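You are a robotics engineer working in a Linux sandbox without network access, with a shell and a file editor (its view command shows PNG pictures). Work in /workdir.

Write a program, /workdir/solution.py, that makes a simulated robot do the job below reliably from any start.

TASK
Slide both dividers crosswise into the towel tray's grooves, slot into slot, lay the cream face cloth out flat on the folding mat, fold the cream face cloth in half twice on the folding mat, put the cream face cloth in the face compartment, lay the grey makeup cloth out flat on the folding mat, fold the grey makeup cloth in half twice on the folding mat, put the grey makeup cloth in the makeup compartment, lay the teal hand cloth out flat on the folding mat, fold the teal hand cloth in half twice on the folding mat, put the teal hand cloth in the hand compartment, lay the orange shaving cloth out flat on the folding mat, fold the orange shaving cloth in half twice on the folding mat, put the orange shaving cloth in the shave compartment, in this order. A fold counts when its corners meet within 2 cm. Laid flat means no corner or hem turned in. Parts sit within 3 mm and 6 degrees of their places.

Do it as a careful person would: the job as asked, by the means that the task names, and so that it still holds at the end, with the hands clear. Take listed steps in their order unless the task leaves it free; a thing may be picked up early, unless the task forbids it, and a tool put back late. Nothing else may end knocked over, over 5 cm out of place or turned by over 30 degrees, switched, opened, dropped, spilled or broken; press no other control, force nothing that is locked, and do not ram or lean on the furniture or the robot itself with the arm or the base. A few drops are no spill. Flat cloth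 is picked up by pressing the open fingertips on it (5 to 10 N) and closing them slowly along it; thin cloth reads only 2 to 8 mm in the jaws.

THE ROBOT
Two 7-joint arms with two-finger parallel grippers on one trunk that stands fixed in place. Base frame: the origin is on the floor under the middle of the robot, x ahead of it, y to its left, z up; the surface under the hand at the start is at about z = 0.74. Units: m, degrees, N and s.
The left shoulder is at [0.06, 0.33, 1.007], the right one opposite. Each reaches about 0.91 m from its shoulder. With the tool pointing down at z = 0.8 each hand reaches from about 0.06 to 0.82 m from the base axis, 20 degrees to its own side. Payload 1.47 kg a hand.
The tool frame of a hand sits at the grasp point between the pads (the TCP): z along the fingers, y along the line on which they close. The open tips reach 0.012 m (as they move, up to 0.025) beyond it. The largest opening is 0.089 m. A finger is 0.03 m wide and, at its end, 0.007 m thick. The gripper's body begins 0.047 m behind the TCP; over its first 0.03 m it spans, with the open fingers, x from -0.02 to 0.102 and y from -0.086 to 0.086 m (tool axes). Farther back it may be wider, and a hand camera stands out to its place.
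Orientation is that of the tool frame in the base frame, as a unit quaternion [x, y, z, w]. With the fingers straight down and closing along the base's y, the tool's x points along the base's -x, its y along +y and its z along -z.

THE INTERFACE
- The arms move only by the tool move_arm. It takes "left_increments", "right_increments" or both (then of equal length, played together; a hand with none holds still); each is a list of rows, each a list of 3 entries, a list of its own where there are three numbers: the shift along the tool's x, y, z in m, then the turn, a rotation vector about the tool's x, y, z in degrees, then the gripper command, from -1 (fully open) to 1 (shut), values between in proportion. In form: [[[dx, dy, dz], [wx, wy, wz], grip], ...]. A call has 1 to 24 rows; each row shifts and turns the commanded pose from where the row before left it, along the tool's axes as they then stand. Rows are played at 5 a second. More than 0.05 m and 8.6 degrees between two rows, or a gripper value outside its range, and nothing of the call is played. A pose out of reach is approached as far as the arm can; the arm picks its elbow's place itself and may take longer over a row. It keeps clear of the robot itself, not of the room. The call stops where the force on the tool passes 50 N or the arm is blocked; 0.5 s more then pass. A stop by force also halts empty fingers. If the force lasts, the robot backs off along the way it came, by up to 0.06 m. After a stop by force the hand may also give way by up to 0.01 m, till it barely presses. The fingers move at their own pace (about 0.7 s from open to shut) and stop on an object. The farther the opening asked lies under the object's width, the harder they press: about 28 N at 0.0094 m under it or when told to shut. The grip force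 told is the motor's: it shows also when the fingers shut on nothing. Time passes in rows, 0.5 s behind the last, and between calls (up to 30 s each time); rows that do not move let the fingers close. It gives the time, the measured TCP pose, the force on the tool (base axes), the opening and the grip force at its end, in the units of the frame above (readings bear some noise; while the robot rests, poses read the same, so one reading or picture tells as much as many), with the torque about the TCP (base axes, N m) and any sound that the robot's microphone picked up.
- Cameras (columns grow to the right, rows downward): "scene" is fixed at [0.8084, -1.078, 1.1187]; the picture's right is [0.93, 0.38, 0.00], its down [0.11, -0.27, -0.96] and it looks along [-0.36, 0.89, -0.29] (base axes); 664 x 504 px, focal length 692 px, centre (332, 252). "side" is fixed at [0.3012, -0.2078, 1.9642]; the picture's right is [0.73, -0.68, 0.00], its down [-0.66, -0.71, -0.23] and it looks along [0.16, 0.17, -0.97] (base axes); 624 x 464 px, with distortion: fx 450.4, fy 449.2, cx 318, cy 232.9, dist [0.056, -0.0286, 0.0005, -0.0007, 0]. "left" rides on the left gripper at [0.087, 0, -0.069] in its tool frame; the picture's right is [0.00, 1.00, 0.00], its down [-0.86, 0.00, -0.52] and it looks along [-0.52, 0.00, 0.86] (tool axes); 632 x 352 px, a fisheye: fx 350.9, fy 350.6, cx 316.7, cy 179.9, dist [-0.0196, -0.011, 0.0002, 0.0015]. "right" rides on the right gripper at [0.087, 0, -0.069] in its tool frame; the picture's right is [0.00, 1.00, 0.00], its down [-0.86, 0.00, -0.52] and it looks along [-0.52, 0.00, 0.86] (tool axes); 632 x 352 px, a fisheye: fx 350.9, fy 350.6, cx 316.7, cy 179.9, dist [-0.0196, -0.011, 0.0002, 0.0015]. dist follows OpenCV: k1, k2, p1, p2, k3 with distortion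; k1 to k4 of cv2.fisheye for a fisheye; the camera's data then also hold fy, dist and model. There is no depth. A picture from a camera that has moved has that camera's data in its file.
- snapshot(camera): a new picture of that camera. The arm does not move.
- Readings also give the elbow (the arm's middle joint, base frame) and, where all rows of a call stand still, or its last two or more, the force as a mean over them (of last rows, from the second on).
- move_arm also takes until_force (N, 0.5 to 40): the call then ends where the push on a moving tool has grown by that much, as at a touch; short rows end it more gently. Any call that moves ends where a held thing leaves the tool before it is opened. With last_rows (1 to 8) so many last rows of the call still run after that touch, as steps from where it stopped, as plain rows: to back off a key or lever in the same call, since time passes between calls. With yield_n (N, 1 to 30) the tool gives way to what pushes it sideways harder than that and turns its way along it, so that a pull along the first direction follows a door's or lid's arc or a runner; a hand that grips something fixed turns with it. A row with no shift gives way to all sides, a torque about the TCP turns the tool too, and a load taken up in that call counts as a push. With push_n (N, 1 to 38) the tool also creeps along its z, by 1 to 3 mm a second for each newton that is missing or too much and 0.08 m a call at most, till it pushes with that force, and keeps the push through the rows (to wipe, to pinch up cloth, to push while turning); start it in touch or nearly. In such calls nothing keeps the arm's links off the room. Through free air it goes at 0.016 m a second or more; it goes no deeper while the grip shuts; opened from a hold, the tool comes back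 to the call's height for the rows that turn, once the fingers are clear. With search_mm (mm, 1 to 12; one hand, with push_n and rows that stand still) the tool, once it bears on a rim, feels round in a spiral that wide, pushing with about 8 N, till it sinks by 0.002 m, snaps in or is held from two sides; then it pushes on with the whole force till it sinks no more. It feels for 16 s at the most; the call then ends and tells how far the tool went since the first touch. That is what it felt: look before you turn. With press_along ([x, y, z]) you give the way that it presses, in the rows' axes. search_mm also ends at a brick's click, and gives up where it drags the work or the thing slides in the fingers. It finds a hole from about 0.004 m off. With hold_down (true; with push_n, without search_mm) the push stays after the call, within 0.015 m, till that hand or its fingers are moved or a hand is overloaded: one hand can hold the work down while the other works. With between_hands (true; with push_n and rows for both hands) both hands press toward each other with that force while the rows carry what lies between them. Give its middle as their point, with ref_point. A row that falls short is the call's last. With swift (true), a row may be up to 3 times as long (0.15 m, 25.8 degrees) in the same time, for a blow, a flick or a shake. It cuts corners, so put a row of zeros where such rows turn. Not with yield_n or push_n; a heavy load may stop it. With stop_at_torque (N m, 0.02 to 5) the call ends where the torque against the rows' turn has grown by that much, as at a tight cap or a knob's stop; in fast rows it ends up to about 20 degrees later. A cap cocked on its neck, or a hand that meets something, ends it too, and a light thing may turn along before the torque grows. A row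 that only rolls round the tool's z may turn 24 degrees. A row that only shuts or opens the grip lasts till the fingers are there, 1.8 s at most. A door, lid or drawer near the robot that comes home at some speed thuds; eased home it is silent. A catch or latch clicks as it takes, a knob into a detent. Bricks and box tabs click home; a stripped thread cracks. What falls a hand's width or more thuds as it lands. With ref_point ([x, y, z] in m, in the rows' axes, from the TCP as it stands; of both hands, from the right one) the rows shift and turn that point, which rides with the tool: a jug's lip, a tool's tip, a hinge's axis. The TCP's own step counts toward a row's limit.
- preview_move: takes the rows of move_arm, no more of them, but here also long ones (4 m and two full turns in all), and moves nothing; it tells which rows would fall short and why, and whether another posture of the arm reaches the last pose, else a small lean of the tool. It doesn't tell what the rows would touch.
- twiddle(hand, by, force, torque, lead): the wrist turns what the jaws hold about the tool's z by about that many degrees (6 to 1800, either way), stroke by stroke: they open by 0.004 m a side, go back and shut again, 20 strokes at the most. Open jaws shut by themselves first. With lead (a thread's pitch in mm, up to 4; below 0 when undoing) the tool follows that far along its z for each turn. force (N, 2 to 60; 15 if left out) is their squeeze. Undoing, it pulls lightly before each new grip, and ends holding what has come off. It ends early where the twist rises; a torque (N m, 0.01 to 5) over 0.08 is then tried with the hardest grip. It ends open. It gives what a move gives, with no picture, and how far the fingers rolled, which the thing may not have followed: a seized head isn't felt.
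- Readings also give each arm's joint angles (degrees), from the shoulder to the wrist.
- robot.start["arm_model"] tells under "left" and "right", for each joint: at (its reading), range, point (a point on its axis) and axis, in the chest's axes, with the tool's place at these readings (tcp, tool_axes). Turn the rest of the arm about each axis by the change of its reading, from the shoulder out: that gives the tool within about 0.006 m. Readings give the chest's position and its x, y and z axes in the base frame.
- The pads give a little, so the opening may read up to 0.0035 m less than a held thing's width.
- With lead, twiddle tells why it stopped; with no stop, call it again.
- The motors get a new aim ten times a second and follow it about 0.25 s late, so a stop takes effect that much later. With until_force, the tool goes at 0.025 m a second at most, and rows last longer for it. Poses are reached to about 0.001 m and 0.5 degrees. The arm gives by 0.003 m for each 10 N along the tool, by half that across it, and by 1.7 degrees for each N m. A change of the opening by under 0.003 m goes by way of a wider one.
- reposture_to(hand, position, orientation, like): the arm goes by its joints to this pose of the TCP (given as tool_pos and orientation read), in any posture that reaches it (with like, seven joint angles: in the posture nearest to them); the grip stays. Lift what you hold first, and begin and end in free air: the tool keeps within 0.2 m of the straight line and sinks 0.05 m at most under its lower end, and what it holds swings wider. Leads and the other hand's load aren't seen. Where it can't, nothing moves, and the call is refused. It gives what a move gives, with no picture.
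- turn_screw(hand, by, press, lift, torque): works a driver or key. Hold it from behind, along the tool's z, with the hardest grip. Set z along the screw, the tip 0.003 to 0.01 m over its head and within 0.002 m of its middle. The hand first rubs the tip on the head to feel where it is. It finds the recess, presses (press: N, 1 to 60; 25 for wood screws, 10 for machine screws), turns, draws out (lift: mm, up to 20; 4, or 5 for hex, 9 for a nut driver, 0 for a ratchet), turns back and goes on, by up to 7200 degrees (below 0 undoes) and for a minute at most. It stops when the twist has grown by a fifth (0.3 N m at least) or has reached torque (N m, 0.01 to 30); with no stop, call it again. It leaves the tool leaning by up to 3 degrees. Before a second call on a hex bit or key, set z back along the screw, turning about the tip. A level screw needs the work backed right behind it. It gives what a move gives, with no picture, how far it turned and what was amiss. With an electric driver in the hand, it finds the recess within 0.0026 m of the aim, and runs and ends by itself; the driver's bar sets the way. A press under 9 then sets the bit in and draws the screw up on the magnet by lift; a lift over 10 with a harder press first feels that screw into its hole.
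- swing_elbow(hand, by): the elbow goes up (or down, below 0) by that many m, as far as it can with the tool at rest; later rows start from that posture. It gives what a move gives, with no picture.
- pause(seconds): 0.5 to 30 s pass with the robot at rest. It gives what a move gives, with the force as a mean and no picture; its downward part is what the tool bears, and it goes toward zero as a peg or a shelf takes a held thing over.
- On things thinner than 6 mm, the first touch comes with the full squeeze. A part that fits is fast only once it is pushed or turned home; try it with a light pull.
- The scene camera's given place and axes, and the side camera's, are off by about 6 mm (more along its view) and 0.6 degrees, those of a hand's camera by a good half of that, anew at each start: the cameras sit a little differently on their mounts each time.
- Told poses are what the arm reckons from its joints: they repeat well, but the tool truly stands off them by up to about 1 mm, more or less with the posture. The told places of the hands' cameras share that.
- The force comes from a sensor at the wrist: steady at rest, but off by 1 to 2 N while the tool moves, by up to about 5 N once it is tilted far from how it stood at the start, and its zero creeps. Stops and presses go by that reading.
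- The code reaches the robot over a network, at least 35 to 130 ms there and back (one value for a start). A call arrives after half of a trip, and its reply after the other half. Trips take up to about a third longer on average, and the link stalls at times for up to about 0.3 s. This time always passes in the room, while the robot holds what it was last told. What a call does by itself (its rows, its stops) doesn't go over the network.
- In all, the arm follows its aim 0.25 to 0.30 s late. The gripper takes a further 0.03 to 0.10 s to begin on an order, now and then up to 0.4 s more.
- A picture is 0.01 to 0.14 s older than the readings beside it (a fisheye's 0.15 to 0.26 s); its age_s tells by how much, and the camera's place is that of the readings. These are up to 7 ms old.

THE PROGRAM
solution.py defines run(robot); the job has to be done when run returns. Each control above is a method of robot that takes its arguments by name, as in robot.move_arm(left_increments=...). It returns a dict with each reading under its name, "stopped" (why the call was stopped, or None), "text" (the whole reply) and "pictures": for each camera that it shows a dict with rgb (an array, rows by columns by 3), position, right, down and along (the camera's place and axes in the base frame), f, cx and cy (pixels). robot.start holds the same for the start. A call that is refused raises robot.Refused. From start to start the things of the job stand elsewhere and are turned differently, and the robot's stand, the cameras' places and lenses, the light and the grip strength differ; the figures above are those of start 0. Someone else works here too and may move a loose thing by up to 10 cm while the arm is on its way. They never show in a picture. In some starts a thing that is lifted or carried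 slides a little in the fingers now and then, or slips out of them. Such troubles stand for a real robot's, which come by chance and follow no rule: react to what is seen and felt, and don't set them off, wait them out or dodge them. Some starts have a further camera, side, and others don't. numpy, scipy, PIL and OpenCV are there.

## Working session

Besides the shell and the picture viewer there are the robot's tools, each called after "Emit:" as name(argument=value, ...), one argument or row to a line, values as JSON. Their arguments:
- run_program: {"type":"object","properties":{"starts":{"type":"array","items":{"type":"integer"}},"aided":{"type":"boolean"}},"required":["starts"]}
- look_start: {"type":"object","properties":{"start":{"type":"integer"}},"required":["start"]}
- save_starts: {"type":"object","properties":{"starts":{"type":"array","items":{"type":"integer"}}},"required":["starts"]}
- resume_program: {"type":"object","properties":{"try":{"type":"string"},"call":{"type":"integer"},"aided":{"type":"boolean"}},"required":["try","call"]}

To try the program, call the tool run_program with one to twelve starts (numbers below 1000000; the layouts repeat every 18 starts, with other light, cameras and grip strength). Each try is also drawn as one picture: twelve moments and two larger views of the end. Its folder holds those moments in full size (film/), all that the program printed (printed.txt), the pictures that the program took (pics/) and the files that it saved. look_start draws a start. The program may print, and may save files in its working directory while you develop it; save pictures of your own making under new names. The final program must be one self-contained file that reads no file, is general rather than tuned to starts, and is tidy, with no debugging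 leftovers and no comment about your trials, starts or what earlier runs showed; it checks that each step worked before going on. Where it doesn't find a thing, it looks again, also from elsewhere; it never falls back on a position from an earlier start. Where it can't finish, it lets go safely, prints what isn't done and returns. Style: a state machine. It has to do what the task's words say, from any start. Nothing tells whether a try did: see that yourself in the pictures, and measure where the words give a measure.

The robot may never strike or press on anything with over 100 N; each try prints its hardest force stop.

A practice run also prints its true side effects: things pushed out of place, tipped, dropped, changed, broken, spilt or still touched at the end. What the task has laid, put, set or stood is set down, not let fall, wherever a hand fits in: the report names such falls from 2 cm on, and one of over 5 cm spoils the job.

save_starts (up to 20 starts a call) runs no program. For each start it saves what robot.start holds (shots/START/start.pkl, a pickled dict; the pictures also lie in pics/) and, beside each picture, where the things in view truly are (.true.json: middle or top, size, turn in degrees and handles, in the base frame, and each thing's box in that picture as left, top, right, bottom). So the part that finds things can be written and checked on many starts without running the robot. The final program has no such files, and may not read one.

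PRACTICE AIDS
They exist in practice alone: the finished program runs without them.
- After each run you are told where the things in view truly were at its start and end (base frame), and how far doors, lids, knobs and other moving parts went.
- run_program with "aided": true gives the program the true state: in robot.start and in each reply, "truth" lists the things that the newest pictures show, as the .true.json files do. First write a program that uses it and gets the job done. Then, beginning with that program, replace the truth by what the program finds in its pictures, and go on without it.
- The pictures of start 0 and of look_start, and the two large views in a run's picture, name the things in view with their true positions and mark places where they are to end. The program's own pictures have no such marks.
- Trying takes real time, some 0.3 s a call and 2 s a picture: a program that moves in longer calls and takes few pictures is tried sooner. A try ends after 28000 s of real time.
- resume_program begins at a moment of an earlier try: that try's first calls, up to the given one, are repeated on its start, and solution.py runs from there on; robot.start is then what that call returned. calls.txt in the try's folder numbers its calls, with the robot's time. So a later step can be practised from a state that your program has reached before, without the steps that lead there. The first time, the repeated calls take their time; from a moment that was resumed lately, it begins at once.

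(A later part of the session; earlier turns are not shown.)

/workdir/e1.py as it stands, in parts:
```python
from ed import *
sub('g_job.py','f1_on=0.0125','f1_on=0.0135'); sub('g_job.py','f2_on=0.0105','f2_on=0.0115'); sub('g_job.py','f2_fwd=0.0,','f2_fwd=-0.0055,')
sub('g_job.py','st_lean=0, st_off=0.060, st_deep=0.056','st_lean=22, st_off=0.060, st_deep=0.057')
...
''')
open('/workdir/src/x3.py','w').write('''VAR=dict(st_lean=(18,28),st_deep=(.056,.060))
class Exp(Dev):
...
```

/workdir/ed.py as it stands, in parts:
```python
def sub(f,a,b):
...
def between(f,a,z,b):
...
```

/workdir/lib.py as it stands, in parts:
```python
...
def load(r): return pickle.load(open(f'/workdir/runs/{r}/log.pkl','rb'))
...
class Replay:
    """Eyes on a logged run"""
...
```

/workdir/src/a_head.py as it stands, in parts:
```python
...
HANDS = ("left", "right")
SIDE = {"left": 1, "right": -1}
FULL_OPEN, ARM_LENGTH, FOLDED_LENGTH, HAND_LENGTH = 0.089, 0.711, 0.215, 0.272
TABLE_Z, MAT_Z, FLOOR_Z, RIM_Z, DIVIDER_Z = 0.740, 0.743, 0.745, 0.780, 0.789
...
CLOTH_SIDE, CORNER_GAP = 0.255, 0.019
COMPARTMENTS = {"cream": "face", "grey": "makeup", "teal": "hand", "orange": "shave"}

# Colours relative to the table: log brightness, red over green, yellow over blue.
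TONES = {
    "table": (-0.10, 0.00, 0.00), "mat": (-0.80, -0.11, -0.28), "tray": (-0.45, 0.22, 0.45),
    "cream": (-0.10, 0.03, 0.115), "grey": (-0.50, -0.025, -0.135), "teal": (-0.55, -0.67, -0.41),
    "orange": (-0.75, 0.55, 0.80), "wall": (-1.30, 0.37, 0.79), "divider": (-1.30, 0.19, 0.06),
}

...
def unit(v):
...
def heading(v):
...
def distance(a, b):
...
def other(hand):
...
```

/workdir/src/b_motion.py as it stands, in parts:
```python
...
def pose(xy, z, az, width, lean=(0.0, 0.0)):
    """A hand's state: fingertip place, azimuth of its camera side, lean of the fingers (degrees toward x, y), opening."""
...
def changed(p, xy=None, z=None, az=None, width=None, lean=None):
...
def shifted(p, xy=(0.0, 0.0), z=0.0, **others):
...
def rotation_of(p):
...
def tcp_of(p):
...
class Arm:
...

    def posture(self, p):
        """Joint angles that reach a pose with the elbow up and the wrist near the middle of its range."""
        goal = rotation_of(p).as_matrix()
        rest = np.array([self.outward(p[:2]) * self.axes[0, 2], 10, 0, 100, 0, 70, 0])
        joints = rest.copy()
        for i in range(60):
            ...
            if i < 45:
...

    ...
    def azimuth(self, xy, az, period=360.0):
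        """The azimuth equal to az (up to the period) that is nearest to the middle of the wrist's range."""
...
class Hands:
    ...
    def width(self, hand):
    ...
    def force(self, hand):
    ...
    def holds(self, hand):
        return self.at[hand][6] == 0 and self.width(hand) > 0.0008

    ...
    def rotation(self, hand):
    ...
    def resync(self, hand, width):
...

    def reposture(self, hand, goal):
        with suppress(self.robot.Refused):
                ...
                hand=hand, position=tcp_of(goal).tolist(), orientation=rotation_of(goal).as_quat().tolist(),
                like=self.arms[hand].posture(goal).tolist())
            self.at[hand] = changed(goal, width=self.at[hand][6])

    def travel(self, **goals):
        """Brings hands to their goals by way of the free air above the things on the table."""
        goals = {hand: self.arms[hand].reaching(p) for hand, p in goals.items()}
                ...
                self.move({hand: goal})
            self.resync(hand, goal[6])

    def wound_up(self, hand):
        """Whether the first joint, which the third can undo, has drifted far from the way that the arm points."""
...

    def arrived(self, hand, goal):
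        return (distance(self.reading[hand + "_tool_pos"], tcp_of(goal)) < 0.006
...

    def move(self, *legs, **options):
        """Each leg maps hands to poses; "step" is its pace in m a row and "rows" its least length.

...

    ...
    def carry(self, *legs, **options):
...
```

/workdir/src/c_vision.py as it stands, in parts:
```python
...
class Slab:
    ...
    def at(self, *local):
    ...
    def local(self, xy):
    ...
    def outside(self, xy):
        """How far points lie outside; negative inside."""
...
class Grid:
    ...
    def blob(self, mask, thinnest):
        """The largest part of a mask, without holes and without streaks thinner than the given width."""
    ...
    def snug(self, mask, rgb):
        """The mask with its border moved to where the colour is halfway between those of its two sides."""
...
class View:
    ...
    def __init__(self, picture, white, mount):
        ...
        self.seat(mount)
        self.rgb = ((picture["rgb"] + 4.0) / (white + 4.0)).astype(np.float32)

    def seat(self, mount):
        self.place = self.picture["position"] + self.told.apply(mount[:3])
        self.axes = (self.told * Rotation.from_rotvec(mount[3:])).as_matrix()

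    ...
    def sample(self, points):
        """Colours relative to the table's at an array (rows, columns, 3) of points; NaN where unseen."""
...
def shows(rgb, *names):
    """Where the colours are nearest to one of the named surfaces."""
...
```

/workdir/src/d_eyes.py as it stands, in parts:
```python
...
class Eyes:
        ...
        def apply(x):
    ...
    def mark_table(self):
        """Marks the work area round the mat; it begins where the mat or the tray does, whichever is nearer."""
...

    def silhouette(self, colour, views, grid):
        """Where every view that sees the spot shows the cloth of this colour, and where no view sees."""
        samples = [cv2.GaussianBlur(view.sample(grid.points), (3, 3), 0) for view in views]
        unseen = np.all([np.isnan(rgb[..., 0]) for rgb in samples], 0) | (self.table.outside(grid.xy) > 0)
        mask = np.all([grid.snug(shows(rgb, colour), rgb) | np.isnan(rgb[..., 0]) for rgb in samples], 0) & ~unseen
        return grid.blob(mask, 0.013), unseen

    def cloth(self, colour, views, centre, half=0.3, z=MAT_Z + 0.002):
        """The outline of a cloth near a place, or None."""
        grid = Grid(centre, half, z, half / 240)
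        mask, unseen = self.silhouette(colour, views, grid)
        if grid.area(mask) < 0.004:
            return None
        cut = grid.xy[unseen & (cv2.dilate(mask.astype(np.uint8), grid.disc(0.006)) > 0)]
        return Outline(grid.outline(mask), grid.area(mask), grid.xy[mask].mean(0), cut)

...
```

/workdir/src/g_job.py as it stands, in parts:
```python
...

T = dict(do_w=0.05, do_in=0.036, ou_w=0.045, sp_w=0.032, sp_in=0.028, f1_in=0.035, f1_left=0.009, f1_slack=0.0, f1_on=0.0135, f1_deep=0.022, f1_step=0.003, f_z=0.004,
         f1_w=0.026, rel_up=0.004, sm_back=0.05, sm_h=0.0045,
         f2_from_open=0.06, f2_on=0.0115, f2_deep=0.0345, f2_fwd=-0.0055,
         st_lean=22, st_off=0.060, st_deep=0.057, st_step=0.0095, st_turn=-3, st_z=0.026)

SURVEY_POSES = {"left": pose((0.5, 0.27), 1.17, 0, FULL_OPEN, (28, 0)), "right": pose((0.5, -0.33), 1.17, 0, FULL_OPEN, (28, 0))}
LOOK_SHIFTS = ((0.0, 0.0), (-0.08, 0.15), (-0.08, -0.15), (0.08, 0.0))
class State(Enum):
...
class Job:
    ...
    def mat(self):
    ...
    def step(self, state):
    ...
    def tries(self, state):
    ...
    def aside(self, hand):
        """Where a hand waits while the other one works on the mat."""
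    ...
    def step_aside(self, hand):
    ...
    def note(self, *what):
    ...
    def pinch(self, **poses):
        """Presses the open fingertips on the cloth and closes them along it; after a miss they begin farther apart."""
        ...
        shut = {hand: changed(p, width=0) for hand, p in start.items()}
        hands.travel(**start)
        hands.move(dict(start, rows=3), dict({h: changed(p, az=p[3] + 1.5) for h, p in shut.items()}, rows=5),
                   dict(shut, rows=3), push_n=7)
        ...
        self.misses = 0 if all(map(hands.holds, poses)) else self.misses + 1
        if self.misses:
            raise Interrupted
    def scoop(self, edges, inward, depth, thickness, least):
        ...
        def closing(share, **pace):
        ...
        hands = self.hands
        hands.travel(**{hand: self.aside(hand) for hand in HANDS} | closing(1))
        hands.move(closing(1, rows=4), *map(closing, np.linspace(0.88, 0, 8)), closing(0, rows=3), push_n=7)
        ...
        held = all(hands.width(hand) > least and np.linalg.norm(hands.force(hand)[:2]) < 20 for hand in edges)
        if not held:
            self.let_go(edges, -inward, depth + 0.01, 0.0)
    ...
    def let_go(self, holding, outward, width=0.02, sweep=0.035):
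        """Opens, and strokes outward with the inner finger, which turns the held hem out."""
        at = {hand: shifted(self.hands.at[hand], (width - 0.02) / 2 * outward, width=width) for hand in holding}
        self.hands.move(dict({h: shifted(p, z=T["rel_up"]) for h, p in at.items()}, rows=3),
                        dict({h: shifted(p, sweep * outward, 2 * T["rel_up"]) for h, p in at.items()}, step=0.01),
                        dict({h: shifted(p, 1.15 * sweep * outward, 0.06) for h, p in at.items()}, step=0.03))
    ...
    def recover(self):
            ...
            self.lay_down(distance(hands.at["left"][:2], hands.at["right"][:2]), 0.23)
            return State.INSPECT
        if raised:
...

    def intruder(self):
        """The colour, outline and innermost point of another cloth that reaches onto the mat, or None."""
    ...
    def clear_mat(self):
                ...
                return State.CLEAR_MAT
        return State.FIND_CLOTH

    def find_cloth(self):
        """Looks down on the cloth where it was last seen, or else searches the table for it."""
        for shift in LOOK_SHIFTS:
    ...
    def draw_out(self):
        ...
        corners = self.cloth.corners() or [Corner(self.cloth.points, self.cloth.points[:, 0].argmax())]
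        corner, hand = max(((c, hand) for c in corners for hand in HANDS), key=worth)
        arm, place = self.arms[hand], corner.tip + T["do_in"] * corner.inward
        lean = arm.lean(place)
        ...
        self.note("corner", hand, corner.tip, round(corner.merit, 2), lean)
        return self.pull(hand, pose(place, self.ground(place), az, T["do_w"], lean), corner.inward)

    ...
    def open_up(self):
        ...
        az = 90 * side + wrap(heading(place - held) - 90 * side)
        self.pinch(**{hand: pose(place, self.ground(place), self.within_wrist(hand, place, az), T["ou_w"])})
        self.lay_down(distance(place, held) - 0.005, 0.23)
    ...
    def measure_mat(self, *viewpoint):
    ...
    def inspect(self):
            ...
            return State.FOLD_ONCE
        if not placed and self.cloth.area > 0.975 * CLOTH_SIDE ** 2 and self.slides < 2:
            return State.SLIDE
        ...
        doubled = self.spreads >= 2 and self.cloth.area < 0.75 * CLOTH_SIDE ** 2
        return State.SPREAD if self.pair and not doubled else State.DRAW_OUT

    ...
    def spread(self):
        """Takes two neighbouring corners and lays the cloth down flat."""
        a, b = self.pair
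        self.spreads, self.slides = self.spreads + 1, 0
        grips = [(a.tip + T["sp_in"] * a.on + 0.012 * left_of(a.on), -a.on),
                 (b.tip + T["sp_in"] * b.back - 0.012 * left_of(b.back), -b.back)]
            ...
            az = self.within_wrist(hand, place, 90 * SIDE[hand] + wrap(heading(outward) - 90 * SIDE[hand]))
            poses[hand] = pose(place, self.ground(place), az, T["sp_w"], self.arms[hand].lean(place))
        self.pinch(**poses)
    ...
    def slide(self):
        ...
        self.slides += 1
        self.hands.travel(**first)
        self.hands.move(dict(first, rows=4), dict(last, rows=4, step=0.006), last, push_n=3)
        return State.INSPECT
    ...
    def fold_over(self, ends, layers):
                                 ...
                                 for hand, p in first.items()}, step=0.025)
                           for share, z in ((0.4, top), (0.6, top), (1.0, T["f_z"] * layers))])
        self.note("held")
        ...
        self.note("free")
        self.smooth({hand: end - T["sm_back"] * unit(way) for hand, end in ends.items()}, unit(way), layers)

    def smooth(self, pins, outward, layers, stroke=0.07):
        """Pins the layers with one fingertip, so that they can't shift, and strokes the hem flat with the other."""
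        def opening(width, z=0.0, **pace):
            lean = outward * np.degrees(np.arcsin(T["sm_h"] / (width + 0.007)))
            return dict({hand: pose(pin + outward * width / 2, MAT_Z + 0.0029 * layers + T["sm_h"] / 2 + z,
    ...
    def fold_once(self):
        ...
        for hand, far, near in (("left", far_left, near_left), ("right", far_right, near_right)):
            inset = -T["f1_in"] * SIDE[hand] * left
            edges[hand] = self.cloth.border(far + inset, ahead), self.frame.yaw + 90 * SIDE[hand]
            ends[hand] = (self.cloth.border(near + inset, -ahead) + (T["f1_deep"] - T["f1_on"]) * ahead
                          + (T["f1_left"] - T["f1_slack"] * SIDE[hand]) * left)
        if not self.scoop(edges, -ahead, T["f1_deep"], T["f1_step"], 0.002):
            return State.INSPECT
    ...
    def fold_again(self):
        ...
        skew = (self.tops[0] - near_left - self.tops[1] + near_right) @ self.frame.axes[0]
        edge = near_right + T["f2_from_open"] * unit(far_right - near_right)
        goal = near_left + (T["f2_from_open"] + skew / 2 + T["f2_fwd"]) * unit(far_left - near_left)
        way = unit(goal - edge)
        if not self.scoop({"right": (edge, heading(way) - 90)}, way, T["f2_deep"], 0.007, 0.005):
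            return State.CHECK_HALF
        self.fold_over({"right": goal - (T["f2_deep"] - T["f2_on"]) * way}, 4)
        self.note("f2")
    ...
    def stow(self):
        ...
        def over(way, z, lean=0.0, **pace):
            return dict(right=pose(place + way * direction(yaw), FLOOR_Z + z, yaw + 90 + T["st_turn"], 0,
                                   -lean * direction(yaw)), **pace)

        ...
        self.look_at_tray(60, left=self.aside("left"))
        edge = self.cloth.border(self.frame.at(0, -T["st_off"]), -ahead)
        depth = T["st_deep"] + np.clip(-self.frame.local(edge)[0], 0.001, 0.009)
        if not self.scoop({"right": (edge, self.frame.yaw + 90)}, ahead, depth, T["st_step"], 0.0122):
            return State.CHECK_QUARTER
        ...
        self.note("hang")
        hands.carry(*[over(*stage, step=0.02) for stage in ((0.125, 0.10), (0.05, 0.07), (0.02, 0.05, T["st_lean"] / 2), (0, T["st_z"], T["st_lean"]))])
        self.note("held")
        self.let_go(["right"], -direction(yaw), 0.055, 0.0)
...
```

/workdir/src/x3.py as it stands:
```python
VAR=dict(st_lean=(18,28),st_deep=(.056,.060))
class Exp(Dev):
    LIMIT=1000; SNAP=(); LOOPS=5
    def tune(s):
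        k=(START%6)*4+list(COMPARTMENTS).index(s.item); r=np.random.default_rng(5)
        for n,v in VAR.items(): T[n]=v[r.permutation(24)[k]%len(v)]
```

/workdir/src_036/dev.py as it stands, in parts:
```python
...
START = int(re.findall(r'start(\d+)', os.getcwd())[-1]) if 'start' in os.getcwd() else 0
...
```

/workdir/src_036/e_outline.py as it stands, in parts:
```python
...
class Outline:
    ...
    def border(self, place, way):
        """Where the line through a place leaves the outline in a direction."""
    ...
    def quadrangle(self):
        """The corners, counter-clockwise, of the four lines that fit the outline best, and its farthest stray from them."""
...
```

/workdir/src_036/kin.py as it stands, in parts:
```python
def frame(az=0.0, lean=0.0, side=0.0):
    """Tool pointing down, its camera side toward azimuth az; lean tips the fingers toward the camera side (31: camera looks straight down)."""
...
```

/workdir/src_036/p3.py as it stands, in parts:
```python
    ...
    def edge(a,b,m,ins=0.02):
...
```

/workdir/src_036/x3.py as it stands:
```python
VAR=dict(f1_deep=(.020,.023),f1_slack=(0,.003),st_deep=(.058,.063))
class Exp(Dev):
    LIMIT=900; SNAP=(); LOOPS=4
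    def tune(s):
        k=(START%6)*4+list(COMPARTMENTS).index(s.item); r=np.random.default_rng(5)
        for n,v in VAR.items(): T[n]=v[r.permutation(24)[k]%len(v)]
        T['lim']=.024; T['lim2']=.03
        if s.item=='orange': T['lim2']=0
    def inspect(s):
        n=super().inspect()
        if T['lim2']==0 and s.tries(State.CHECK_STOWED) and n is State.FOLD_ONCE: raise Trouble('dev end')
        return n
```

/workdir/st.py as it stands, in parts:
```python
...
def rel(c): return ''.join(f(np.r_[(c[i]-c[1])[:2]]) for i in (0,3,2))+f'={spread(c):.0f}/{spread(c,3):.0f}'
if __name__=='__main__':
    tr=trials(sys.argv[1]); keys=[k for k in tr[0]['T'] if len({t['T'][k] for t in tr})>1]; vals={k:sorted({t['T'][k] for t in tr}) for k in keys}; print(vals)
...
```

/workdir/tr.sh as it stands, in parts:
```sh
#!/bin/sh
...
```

View /workdir/runs/039_start3143/film.png

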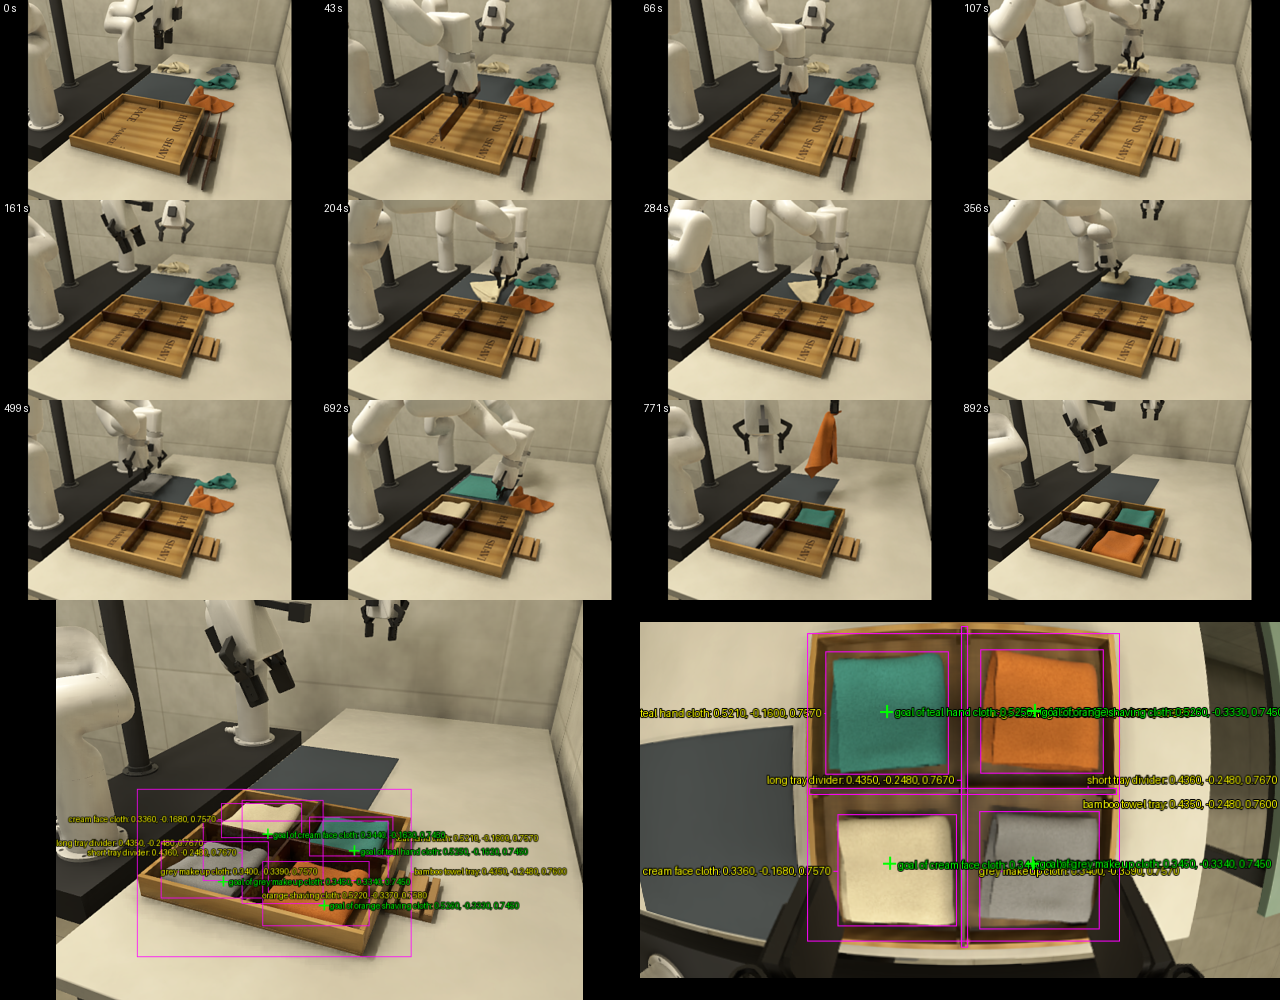

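```bash
cd /workdir && cat > t28.py <<'E'
from lib import *
import sys
for run in sys.argv[1:]:
    L=load(run)
    for i,(n,k,r) in enumerate(L[:450]):
        if n=='move_arm' and 'push_n' in k and 'left_increments' not in k and r['right_grip_width']>.011:
            w=np.array(r['right_tool_pos'])-Rotation.from_quat(r['right_orientation']).apply([0,0,.25])
            print(run[-4:],i,w.round(3),r['right_joint angles'],r['right_elbow'],'L',r['left_joint angles'][:3],[kk[:20] for kk in r if 'out of' in kk or 'leant' in kk])
print(L[0][2]['arm_model']['left'])
E
python t28.py 034_start3125 036_start3131 039_start3143; ls runs/039_start3143/film
```

```text
3125 120 [0.17  0.222 1.005] [86.6, 35.6, -13.1, 105.0, -26.4, 37.1, 8.4] [0.0839, -0.119, 1.2162] L [42.8, -38.4, -59.8] []
3125 199 [0.164 0.229 1.004] [95.2, 38.2, -22.0, 103.8, -17.3, 35.3, 1.9] [0.0599, -0.11, 1.207] L [5.5, -18.9, -36.2] []
3125 291 [0.165 0.245 1.003] [81.4, 38.5, -5.9, 98.7, -30.2, 42.8, 12.7] [0.0989, -0.1099, 1.204] L [67.9, -71.7, -56.1] []
3125 365 [0.174 0.232 1.003] [101.8, 41.3, -30.6, 103.0, -7.0, 35.4, -4.5] [0.0399, -0.1021, 1.1969] L [64.5, -67.2, -57.7] []
3131 118 [0.18  0.224 1.001] [104.0, 41.8, -33.7, 104.7, -3.7, 33.2, -8.3] [0.0331, -0.1018, 1.196] L [12.4, -20.6, -41.7] []
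3131 241 [0.168 0.219 1.002] [114.7, 45.6, -44.0, 106.5, 11.4, 33.2, -18.1] [-0.006, -0.1, 1.185] L [40.4, -36.6, -59.2] []
3143 183 [0.174 0.226 1.002] [53.6, 39.5, 25.5, 100.7, -55.4, 50.0, 23.6] [0.174, -0.137, 1.2031] L [-5.6, -17.2, -27.3] []
3143 268 [0.174 0.226 1.002] [52.9, 39.8, 26.4, 100.5, -55.7, 50.7, 23.5] [0.176, -0.1371, 1.2018] L [14.2, -21.3, -43.2] []
3143 363 [0.185 0.211 1.009] [49.4, 37.7, 28.3, 104.2, -53.2, 47.6, 20.6] [0.182, -0.1501, 1.21] L [-35.0, -14.7, -1.3] ['right hand out of re']
3143 364 [0.183 0.211 1.008] [49.7, 37.5, 27.8, 104.4, -54.0, 47.6, 21.4] [0.1798, -0.15, 1.2109] L [-35.0, -14.7, -1.3] ['right hand out of re', 'the right wrist lean']
3143 365 [0.183 0.209 1.009] [53.0, 36.3, 23.8, 104.8, -51.3, 45.9, 20.3] [0.171, -0.1479, 1.215] L [-35.0, -14.7, -1.3] ['right hand out of re', 'the right wrist lean']
3143 424 [0.173 0.225 1.001] [53.4, 39.5, 25.8, 100.9, -55.6, 50.3, 24.0] [0.1752, -0.137, 1.203] L [-5.1, -17.0, -27.4] []
{'at': [82.07, -47.47, -44.48, 123.13, -31.25, 94.06, -133.93], 'range': [[-175.0, 175.0], [-116.0, 118.0], [-175.0, 175.0], [-3.0, 181.0], [-175.0, 175.0], [-95.0, 178.0], [-175.0, 175.0]], 'point': [[0.06, 0.33, 0.0], [0.06, 0.33, 0.0], [0.0302, 0.5438, 0.1981], [0.0701, 0.5238, 0.2257], [0.3329, 0.3092, 0.3161], [0.3329, 0.3092, 0.3161], [0.3858, 0.2546, 0.2191]], 'axis': [[0.0, 0.0, -1.0], [0.9904, 0.138, 0.0], [0.1017, -0.7298, -0.676], [0.6413, 0.5676, -0.5163], [-0.6925, 0.7179, -0.0708], [0.7197, 0.6943, 0.0014], [-0.001, -0.0009, 1.0]], 'slides': [False, False, False, False, False, False, False], 'tcp': [0.3859, 0.2547, 0.0693], 'tool_axes': [[-1.0, -0.0007, -0.001], [-0.0007, 1.0, 0.0009], [0.001, 0.0009, -1.0]]}
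00_0s.png
01_43s.png
02_66s.png
03_107s.png
04_161s.png
05_204s.png
06_284s.png
07_356s.png
08_499s.png
09_692s.png
10_771s.png
11_892s.png
```

```bash
cd /workdir && cat > t29.py <<'E'
from lib import *
o=[]
for d in sorted(glob.glob('/workdir/runs/03[4689]*')+glob.glob('/workdir/runs/02[58]*')):
    run=d.split('/')[-1]; L=load(run)
    for i,(n,k,r) in enumerate(L[:600]):
        if n=='move_arm' and 'push_n' in k and 'left_increments' in k and 'right_increments' in k:
            a,b=np.array(r['left_tool_pos'])[:2],np.array(r['right_tool_pos'])[:2]; o.append((round(heading(a-b)-90),run[-4:],i,a.round(2).tolist(),b.round(2).tolist()))
o.sort(); print(len(o)); print(*o[:8],'...',*o[-8:],sep='\n')
E
python t29.py
```

```text
428
(-91, '3139', 163, [0.5, 0.16], [0.3, 0.16])
(-90, '3123', 137, [0.5, 0.05], [0.3, 0.05])
(-90, '3143', 233, [0.46, 0.26], [0.26, 0.26])
(-88, '3118', 130, [0.47, 0.11], [0.27, 0.11])
(-88, '3123', 129, [0.54, 0.04], [0.35, 0.03])
(-88, '3139', 304, [0.51, -0.06], [0.31, -0.07])
(-87, '3119', 170, [0.52, -0.06], [0.32, -0.07])
(-86, '3134', 280, [0.52, -0.06], [0.32, -0.08])
...
(86, '3117', 166, [0.26, 0.13], [0.46, 0.11])
(86, '3122', 161, [0.37, 0.18], [0.57, 0.16])
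(87, '3115', 223, [0.25, 0.01], [0.46, -0.0])
(87, '3118', 313, [0.26, -0.1], [0.46, -0.11])
(87, '3124', 165, [0.32, 0.08], [0.52, 0.07])
(87, '3146', 348, [0.32, -0.05], [0.52, -0.06])
(88, '3112', 216, [0.32, -0.0], [0.52, -0.01])
(88, '3137', 164, [0.31, -0.05], [0.52, -0.05])
```

```bash
cd /workdir && cp -r src src_039 && cat ed.py lint.py && cat > e2.py <<'E'
from ed import *
sub('c_vision.py','''        self.rgb = ((picture["rgb"] + 4.0) / (white + 4.0)).astype(np.float32)
''','''        self.rgb = ((picture["rgb"] + 4.0) / (white + 4.0)).astype(np.float32)
        self.glare = 250 / (white.max() + 4.0)
        overexposed = (picture["rgb"].max(2) >= 250) & (self.rgb.min(2) > 0.7 * self.glare)
        self.rgb[overexposed] = self.rgb[overexposed].max(1, keepdims=True)
''')
between('d_eyes.py','    def silhouette','    def cloth','''    def silhouette(self, colour, views, grid):
        """Where every view that sees the spot shows the cloth of this colour, and where no view sees.

        Overexposed, the cream cloth looks like the table, so glare on the mat or in the tray counts as cream."""
        may_glare = (colour == "cream") & (np.min([slab.outside(grid.xy) for slab in self.slabs.values()], 0) < -0.004)
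        mask = unseen = True
        for view in views:
            rgb = cv2.GaussianBlur(view.sample(grid.points), (3, 3), 0)
            glare = may_glare & shows(rgb, "table") & (rgb.max(-1) > 0.93 * view.glare)
            mask &= grid.snug(shows(rgb, colour) | glare, rgb) | np.isnan(rgb[..., 0])
            unseen &= np.isnan(rgb[..., 0])
        unseen |= self.table.outside(grid.xy) > 0
        return grid.blob(mask & ~unseen, 0.013), unseen

''')
E
cat > t30.py <<'E'
from lib import *
import re,sys
for run in sys.argv[1:]:
    R=Replay(run); R.E.mark_table(); mat=R.E.slabs['mat']
    for l in open(f'runs/{run}/trace.txt'):
        m=re.match(r'@(\d+) t=\d+ (cream|grey) (INSPECT) -> (\w+)',l)
        if m:
            i=int(m[1]); idx=[k for k in range(i+1) if R.L[k][0]=='snapshot'][-2:]; vs=[R.view(k) for k in idx]
            c=R.E.cloth(m[2],vs,mat.centre); q,s=c.quadrangle(); print(run[-4:],i,m[2],m[4],round(s,4),round(c.area,4),round(vs[0].glare,2))
E
python t30.py 039_start3143 039_start3146 > v/before.txt; python e2.py; python t30.py 039_start3143 039_start3146 2>&1 | tail -20; cat v/before.txt
```

```text
def sub(f,a,b):
    p='/workdir/src/'+f; s=open(p).read()
    assert s.count(a)==1,(s.count(a),a[:60]); open(p,'w').write(s.replace(a,b))
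def between(f,a,z,b):
    p='/workdir/src/'+f; s=open(p).read()
    assert s.count(a)==1,(s.count(a),a[:60]); i=s.index(a); j=s.index(z,i+1) if z else len(s); open(p,'w').write(s[:i]+b+s[j:])
import ast,builtins,re,sys,importlib,symtable
src=open('/workdir/solution.py').read(); import solution as S
tree=ast.parse(src)
attrs={n.attr for n in ast.walk(tree) if isinstance(n,ast.Attribute) and isinstance(n.ctx,ast.Store)}|{n.name for n in ast.walk(tree) if isinstance(n,ast.FunctionDef)}|{t.id for c in ast.walk(tree) if isinstance(c,ast.ClassDef) for n in c.body if isinstance(n,ast.Assign) for t in n.targets if isinstance(t,ast.Name)}
bad=0
for m in re.finditer(r'\b(self|hands|eyes|arm|mat|tray|cloth|State|view|grid|corner)\.(?=(\w+))',src):
    if m[2] not in attrs and m[2] not in('pkl',): print('ATTR?',m[1],m[2],src[:m.start()].count('\n')+1); bad=1
def walk(t):
    global bad
    for s in t.get_symbols():
        if s.is_global() and s.is_referenced() and not hasattr(S,s.get_name()) and not hasattr(builtins,s.get_name()): print('NAME?',s.get_name(),t.get_name()); bad=1
    for c in t.get_children(): walk(c)
walk(symtable.symtable(src,'s','exec'))
for k in re.findall(r'\bT\["(\w+)"\]',src):
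    if k not in S.T: print('T?',k); bad=1
for st in S.State:
    if st.name!='DONE' and not hasattr(S.Job,st.name.lower()): print('STATE?',st); bad=1
print('BAD' if bad else 'built ok',src.count('\n'),'lines')
3143 112 cream SPREAD 0.0125 0.0366 1.2
3143 120 cream SPREAD 0.0045 0.0659 1.2
3143 133 cream DRAW_OUT 0.0045 0.0662 1.2
3143 152 cream SPREAD 0.0073 0.0391 1.2
3143 160 cream FOLD_ONCE 0.0034 0.0668 1.2
3143 213 grey SPREAD 0.0146 0.0373 1.2
3143 221 grey SLIDE 0.0144 0.0643 1.2
3143 226 grey SLIDE 0.0135 0.0654 1.2
3143 231 grey SPREAD 0.0138 0.0655 1.2
3143 242 grey FOLD_ONCE 0.0052 0.0662 1.2
3146 85 cream SPREAD 0.0156 0.0361 1.35
3146 93 cream FOLD_ONCE 0.0038 0.0675 1.35
3146 133 cream DRAW_OUT 0.0232 0.0171 1.35
3146 145 cream SPREAD inf 0.0233 1.35
3146 153 cream SPREAD 0.0138 0.0619 1.35
3146 161 cream FOLD_ONCE 0.0039 0.0669 1.35
3146 214 grey SPREAD 0.0159 0.0364 1.35
3146 222 grey SLIDE 0.0062 0.0659 1.35
3146 227 grey FOLD_ONCE 0.0036 0.0657 1.35Traceback (most recent call last):
  File "/workdir/t30.py", line 9, in <module>
    c=R.E.cloth(m[2],vs,mat.centre); q,s=c.quadrangle(); print(run[-4:],i,m[2],m[4],round(s,4),round(c.area,4),round(vs[0].glare,2))
                                                                                                                     ^^^^^^^^^^^
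AttributeError: 'View' object has no attribute 'glare'. Did you mean: 'place'?
```

```bash
cd /workdir && cat > e3.py <<'E'
from ed import *
J='g_job.py'
between(J,'T = dict(','SURVEY_POSES','')
sub(J,'''SURVEY_POSES = {"left": pose((0.5, 0.27), 1.17, 0, FULL_OPEN, (28, 0)), "right": pose((0.5, -0.33), 1.17, 0, FULL_OPEN, (28, 0))}''',
'''SURVEY_POSES = {hand: pose((0.5, 0.3 * side - 0.03), 1.17, 0, FULL_OPEN, (28, 0)) for hand, side in SIDE.items()}''')
sub('a_head.py','''"orange": "shave"}
''','''"orange": "shave"}

# For each fold: how deep the hem is taken, how far beyond the fingertips it lies once smoothed out,
# and how far to the side it is laid to make up for the shift of the upper layers in the next step.
HALF_DEPTH, HALF_OVERHANG, HALF_LEAD = 0.022, 0.0085, 0.009
QUARTER_DEPTH, QUARTER_OVERHANG, QUARTER_LEAD = 0.0345, 0.023, -0.006
STOW_DEPTH, STOW_LEAN = 0.059, 27
''')
p='/workdir/src/'+J; s=open(p).read()
for a,b in [('T["do_in"]','0.036'),('T["do_w"]','0.05'),('T["ou_w"]','0.045'),('T["sp_w"]','0.032'),('T["sp_in"]','inset'),
 ('2 * T["rel_up"]','0.008'),('T["rel_up"]','0.004'),('T["f_z"]','0.004'),('T["sm_back"]','0.05'),('T["sm_h"]','clearance'),('layers, stroke=0.07)','layers, stroke=0.07, clearance=0.0045)'),
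 ('-T["f1_in"]','-0.035'),('(T["f1_deep"] - T["f1_on"])','HALF_OVERHANG'),('''ahead
                          + (T["f1_left"] - T["f1_slack"] * SIDE[hand]) * left)''','ahead + HALF_LEAD * left'),('ends[hand] = (self.cloth','ends[hand] = self.cloth'),
 ('T["f1_deep"]','HALF_DEPTH'),('T["f1_step"]','0.003'),('T["f2_from_open"]','0.06'),('T["f2_fwd"]','QUARTER_LEAD'),('(T["f2_deep"] - T["f2_on"])','QUARTER_OVERHANG'),('T["f2_deep"]','QUARTER_DEPTH'),
 ('''yaw + 90 + T["st_turn"], 0,
                                   -lean''','yaw + 87, 0, -lean'),('-T["st_off"]','-0.06'),('T["st_deep"]','STOW_DEPTH'),('T["st_lean"]','STOW_LEAN'),('T["st_z"]','0.026'),
 ('''        a, b = self.pair
''','''        (a, b), inset = self.pair, 0.028
'''),
 ('''        hands.carry(*[over(*stage, step=0.02) for stage in ((0.125, 0.10)''','''        hands.carry(*[over(*stage, step=0.02)
                      for stage in ((0.125, 0.10)''')]:
    assert a in s,a; s=s.replace(a,b)
open(p,'w').write(s)
M='b_motion.py'
sub(M,'''    def posture(self, p):
        """Joint angles that reach a pose with the elbow up and the wrist near the middle of its range."""''','''    def posture(self, p, swing):
        """Joint angles that reach a pose with the elbow up, or swung aside by so many degrees of the first joint."""''')
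sub(M,'''self.axes[0, 2], 10, 0, 100, 0, 70, 0])''','''self.axes[0, 2] + swing, 10, -swing, 100, 0, 70, 0])''')
sub(M,'def reposture(self, hand, goal):','def reposture(self, hand, goal, swing=0.0):')
sub(M,'posture(goal).tolist()','posture(goal, swing).tolist()')
sub(M,'''by way of the free air above the things on the table."""''','''by way of the free air above the table; tells whether they got there."""''')
sub(M,'''            self.resync(hand, goal[6])
''','''            self.resync(hand, goal[6])
        return all(self.arrived(hand, goal, slack=2) for hand, goal in goals.items())
''')
between(M,'    def arrived','    def move','''    def arrived(self, hand, goal, slack=1):
        return (distance(self.reading[hand + "_tool_pos"], tcp_of(goal)) < 0.006 * slack
                and (self.rotation(hand) * rotation_of(goal).inv()).magnitude() < np.radians(4) * slack)

''')
sub(M,'self.width(hand) > 0.0008','0.0008 < self.width(hand) < 0.026')
between(J,'''        hands.travel(**start)
''','''        if self.misses:''','''        twisted = {hand: changed(p, az=p[3] + 1.5) for hand, p in shut.items()}
        pressed = hands.travel(**start) and hands.move(dict(start, rows=3), dict(twisted, rows=5), dict(shut, rows=3), push_n=7)
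        self.note("pinch", *[hands.width(hand) for hand in poses])
        self.misses = 0 if pressed and all(map(hands.holds, poses)) else self.misses + 1
''')
between(J,'''        hands.travel(**{hand: self.aside(hand) for hand in HANDS} | closing(1))''','''        if not held:''','''        if not hands.travel(**{hand: self.aside(hand) for hand in HANDS} | closing(1)):
            return False
        hands.move(closing(1, rows=4), *map(closing, np.linspace(0.88, 0, 8)), closing(0, rows=3), push_n=7)
        self.note("scoop", *[hands.width(hand) for hand in edges])
        held = all(hands.holds(h) and hands.width(h) > least and np.linalg.norm(hands.force(h)[:2]) < 20 for h in edges)
''')
between(J,'''        self.hands.travel(**first)
''','''        return State.INSPECT''','''        if self.hands.travel(**first):
            self.hands.move(dict(first, rows=4), dict(last, rows=4, step=0.006), last, push_n=3)
''')
sub(J,'''        edge = self.cloth.border(self.frame.at(0, -0.06), -ahead)
''','''        edge = self.cloth.border(self.frame.at(0, -0.06), -ahead)
        if distance(edge, self.arms["left"].shoulder) < 0.27:
            hands.reposture("left", self.aside("left"), swing=48)  # turns the left shoulder away from the right wrist
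''')
between(J,'    def intruder','    def find_cloth','''    def intruder(self, depth):
        """The colour and outline of another cloth that reaches so deep onto the mat, or None."""
        for colour in self.todo[1:] if self.tries(State.CLEAR_MAT) < 12 else ():
            cloth = self.eyes.cloth(colour, self.mat_views, self.mat.centre)
            if cloth and self.mat.outside(cloth.points).min() < -depth:
                return colour, cloth
        return None

    def clear_mat(self):
        """Lifts the tip of another cloth off the mat, over its far or its left edge."""
        self.measure_mat()
        intruder = self.intruder(0.007 if self.tries(State.CLEAR_MAT) < 3 else 0.016)
        if not intruder:
            return State.FIND_CLOTH
        colour, cloth = intruder
        tip, (x, y) = cloth.points[self.mat.outside(cloth.points).argmin()], self.mat.local(cloth.centre)
        axis, hand = int(y - 0.035 > x), "left" if self.mat.local(tip)[1] > -0.05 else "right"
        way = self.mat.axes[axis] * (self.mat.half[axis] + 0.02 - self.mat.local(tip)[axis])
        near = cloth.points[np.linalg.norm(cloth.points - tip, axis=1) < 0.05].mean(0)
        place = tip + 0.03 * unit(near - tip)
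        self.step_aside(other(hand))
        with suppress(Interrupted):
            self.pinch(**{hand: pose(place, MAT_Z, self.arms[hand].azimuth(place, heading(way), 180), 0.04)})
            held = self.hands.at[hand]
            self.hands.move({hand: shifted(held, way / 2, np.linalg.norm(way) / 2), "step": 0.02},
                            {hand: shifted(held, way, 0.015), "step": 0.02})
        self.let_go([hand], np.zeros(2), width=0.04)
        self.places[colour] = cloth.centre + way / 2
        return State.CLEAR_MAT

''')
sub(J,'''        corner, hand = max(((c, hand) for c in corners for hand in HANDS), key=worth)
''','''        choices = sorted(((c, hand) for c in corners for hand in HANDS), key=worth, reverse=True)[:3]
        corner, hand = choices[self.misses // 2 % len(choices)]
''')
sub(J,'''            return State.FIND_CLOTH
        corners, stray =''','''            return State.FIND_CLOTH
        if self.intruder(0.02):
            return State.CLEAR_MAT
        corners, stray =''')
sub(J,'''CLOTH_SIDE ** 2 and self.slides < 2:''','''CLOTH_SIDE ** 2 and self.spreads >= 3 and self.slides < 2:''')
sub(J,'''if self.pair and not doubled else''','''if self.pair and not doubled and self.misses < 2 else''')
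E
python e3.py && ./b.sh x3 && python - <<'E'
import sys; sys.path.insert(0,'/workdir')
from lib import *
R=Replay('039_start3143'); a=R.H.arms['left']
for sw in (0,48): print(a.posture(pose((.385,.57),1.03,60,.089),sw))
E
```

```text
NAME? hand top
NAME? side top
NAME? T stow
NAME? T rec
NAME? T tuneTraceback (most recent call last):
  File "/workdir/lint.py", line 15, in <module>
    if k not in S.T: print('T?',k); bad=1
                ^^^
AttributeError: module 'solution' has no attribute 'T'
```

```bash
cd /workdir && python - <<'E'
from ed import *
sub('g_job.py','T["st_step"]','0.0095')
sub('q.py','DATA=[]','DATA=[]; T={}')
open('src/x3.py','w').write('''VAR=dict()
class Exp(Dev):
    LIMIT=1300; SNAP=(); LOOPS=9
    def tune(s):
        k=(START%6)*4+list(COMPARTMENTS).index(s.item); r=np.random.default_rng(5)
        for n,v in VAR.items(): T[n]=globals()[n]=v[r.permutation(24)[k]%len(v)]
''')
s=open('lint.py').read().replace("not hasattr(builtins,s.get_name()):","not hasattr(builtins,s.get_name()) and t.get_name()!='top':"); open('lint.py','w').write(s)
E
./b.sh x3 && cat > t31.py <<'E'
from lib import *
import re,sys
from multiprocessing import Pool
def one(d):
    run=d.split('/')[-1]; R=Replay(run); R.E.mark_table(); mat=R.E.slabs['mat']; o=[]; n=0
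    for l in open(d+'/trace.txt'):
        m=re.match(r'@(\d+) t=\d+ (\w+) (INSPECT) -> (\w+)',l)
        if m and int(m[1])<450:
            i=int(m[1]); idx=[k for k in range(i+1) if R.L[k][0]=='snapshot'][-2:]; vs=[R.view(k) for k in idx]; n+=1
            for c in list(COMPARTMENTS)[list(COMPARTMENTS).index(m[2])+1:]:
                cl=R.E.cloth(c,vs,mat.centre)
                if cl and mat.outside(cl.points).min()<-.012: o.append((i,m[2][:2],c[:2],round(mat.outside(cl.points).min()*1e3)))
    return run[-4:],n,o
if __name__=='__main__':
    R=Replay('039_start3143'); a=R.H.arms['left']
    for sw in (0,48): print(a.posture(pose((.385,.57),1.03,60,.089),sw))
    for r in Pool(3).imap(one,sorted(glob.glob('/workdir/runs/03[89]*'))): print(*r)
E
time python t31.py
```

```text
built ok 1669 lines
[-36.795 -14.622   0.332 119.832   0.086  74.79   23.502]
[ 12.935 -20.669 -42.098 119.43  -14.077  76.607  36.048]
3136 14 []
3137 10 []
3138 13 []
3139 14 []
3140 17 []
3141 14 []
3142 17 [(93, 'cr', 'te', -16), (152, 'gr', 'te', -13), (158, 'gr', 'te', -13), (164, 'gr', 'te', -13), (176, 'gr', 'te', -14), (192, 'gr', 'te', -13), (200, 'gr', 'te', -16), (224, 'gr', 'te', -22), (232, 'gr', 'te', -17), (266, 'gr', 'te', -27), (274, 'gr', 'te', -22), (305, 'gr', 'te', -149), (313, 'gr', 'te', -147), (332, 'gr', 'te', -102)]
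3143 17 []
3144 14 []
3145 17 []
3146 14 [(93, 'cr', 'te', -15), (222, 'gr', 'te', -14), (227, 'gr', 'te', -14)]
3147 11 []
real	1m2.301s
user	1m54.182s
sys	0m5.027s
```

```bash
cd /workdir; for r in 038 039; do ./tr.sh $r "\. (dip|level|down)" 120 | sed 's/ yaw/ y/; s/ tilt/ t/' | awk '/^==/{print; n=0; next} /dip/{n++} n>=2{print}' ; done | grep -A9 -E "3140|3143|3145|3146" | cut -c1-110
```

```text
== 038_start3140
 . dip True [ 0.04 -0.27 0.07] | [ 1.5 1.5 38.5] y1.0 t1
 . dip True [-0.01 -0.02 -0.03] | [ 1.5 -0.5 34.5] y1.0 t4
 . level [-1.7 -0.2 -0.8] [-0.02 0.05 -0.1 ] | [ 1.5 1.5 19.5] y1.0 t1 trayyaw-89.0
 . down 0.0021 [-0.5 0.5 0.4] | [ 2.5 2.5 -0.5] y1.0 t0 trayyaw-89.0
== 038_start3141
 . dip True [ 0.05 -0.03 0.05] | [-2.5 -0.5 33.5] y-89.0 t5
 . level [-0.2 0.4 -0.4] [ 0.1 -0.02 -0.03] | [ 0.5 -0.5 18.5] y-90.0 t0
 . down 0.0023 [-0.1 -0.4 0.7] | [ 0.5 -0.5 0.5] y-90.0 t0
 . dip True [-0.05 -0.02 -0.09] | [-1.5 -0.5 36.5] y1.0 t5
--
== 039_start3143
 . dip True [ 0.01 -0.39 -0.01] | [ 1.5 1.5 38.5] y1.0 t1
 . dip True [ 0.02 -0.05 0. ] | [-0.5 -0.5 33.5] y0.0 t5
 . level [-2.2 -1.2 0.4] [-0.02 0.04 0. ] | [ 1.5 0.5 19.5] y0.0 t0
 . down 0.0033 [-0.4 -0.4 0.6] | [1.5 1.5 0.5] y0.0 t0
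== 039_start3144
 . dip True [ 0.04 -0.05 0. ] | [ 0.5 -0.5 34.5] y0.0 t5
 . level [-0.7 -0.9 -0.6] [-0.09 0.01 0.02] | [ 0.5 0.5 19.5] y0.0 t0
 . down 0.0019 [ 0.6 -0.5 0.3] | [ 0.5 0.5 -0.5] y0.0 t0
== 039_start3145
 . dip True [ 0.03 -0.27 -0.06] | [ 3.5 0.5 38.5] y1.0 t1
 . dip True [ 0.06 -0.37 0. ] | [ 5.5 -0.5 37.5] y1.0 t1
 . dip True [-0.1 -0.04 -0.13] | [ 1.5 1.5 35.5] y0.0 t4
 . level [-0.2 -0.5 -1. ] [-0.03 0.04 -0.03] | [ 1.5 0.5 20.5] y1.0 t2 trayyaw-89.0
 . down 0.0017 [-0.1 -0.5 0.4] | [ 1.5 1.5 -0.5] y1.0 t0 trayyaw-89.0
== 039_start3146
 . dip True [-0.01 0. -0.01] | [-2.5 -1.5 34.5] y0.0 t5
 . level [-0.1 -1.8 -0.3] [-0.02 -0.03 0.01] | [ 0.5 0.5 20.5] y0.0 t0
 . down 0.0025 [-0.1 -0.4 0.7] | [-0.5 0.5 -0.5] y0.0 t0
== 039_start3147
 . dip True [-0.01 -0.03 0.01] | [ 2.5 -1.5 32.5] y0.0 t6
 . level [-1.1 -0.4 -0.4] [-0.01 -0.1 -0.03] | [ 2.5 0.5 17.5] y0.0 t1
 . down 0.0034 [-0.5 -0.6 0.5] | [1.5 0.5 0.5] y0.0 t0
```

```bash
cd /workdir && grep -hE "\. dip" runs/03[789]*/trace.txt | sed -E 's/.*dip (True|False) \[[^]]*\] \| \[ *([-0-9.]+) +([-0-9.]+) +([-0-9.]+) *\] yaw([-0-9.]+) tilt([0-9]+).*/\5 \2 \3 \4/' | awk '{if($1<-45||$1>45) s=s" ("$3","$2","$4")"; else l=l" ("$2","$3","$4")"} END{print "short",s; print "long",l}'
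```

```text
short  (1.5,-0.5,33.5) (0.5,-0.5,35.5) (0.5,-1.5,34.5) (0.5,0.5,35.5) (-0.5,-0.5,35.5) (-1.5,0.5,33.5) (-1.5,-1.5,33.5) (-0.5,-2.5,33.5) (1.5,0.5,36.5) (0.5,-0.5,34.5) (-0.5,-0.5,35.5) (-0.5,-0.5,35.5) (-0.5,-0.5,35.5) (1.5,-0.5,34.5)
long  (-1.5,-0.5,36.5) (-1.5,-1.5,34.5) (0.5,-1.5,35.5) (-2.5,-0.5,35.5) (1.5,1.5,38.5) (1.5,-0.5,34.5) (-1.5,-0.5,36.5) (-0.5,-0.5,37.5) (1.5,1.5,38.5) (-0.5,-0.5,33.5) (0.5,-0.5,34.5) (3.5,0.5,38.5) (5.5,-0.5,37.5) (1.5,1.5,35.5) (-2.5,-1.5,34.5) (2.5,-1.5,32.5)
```

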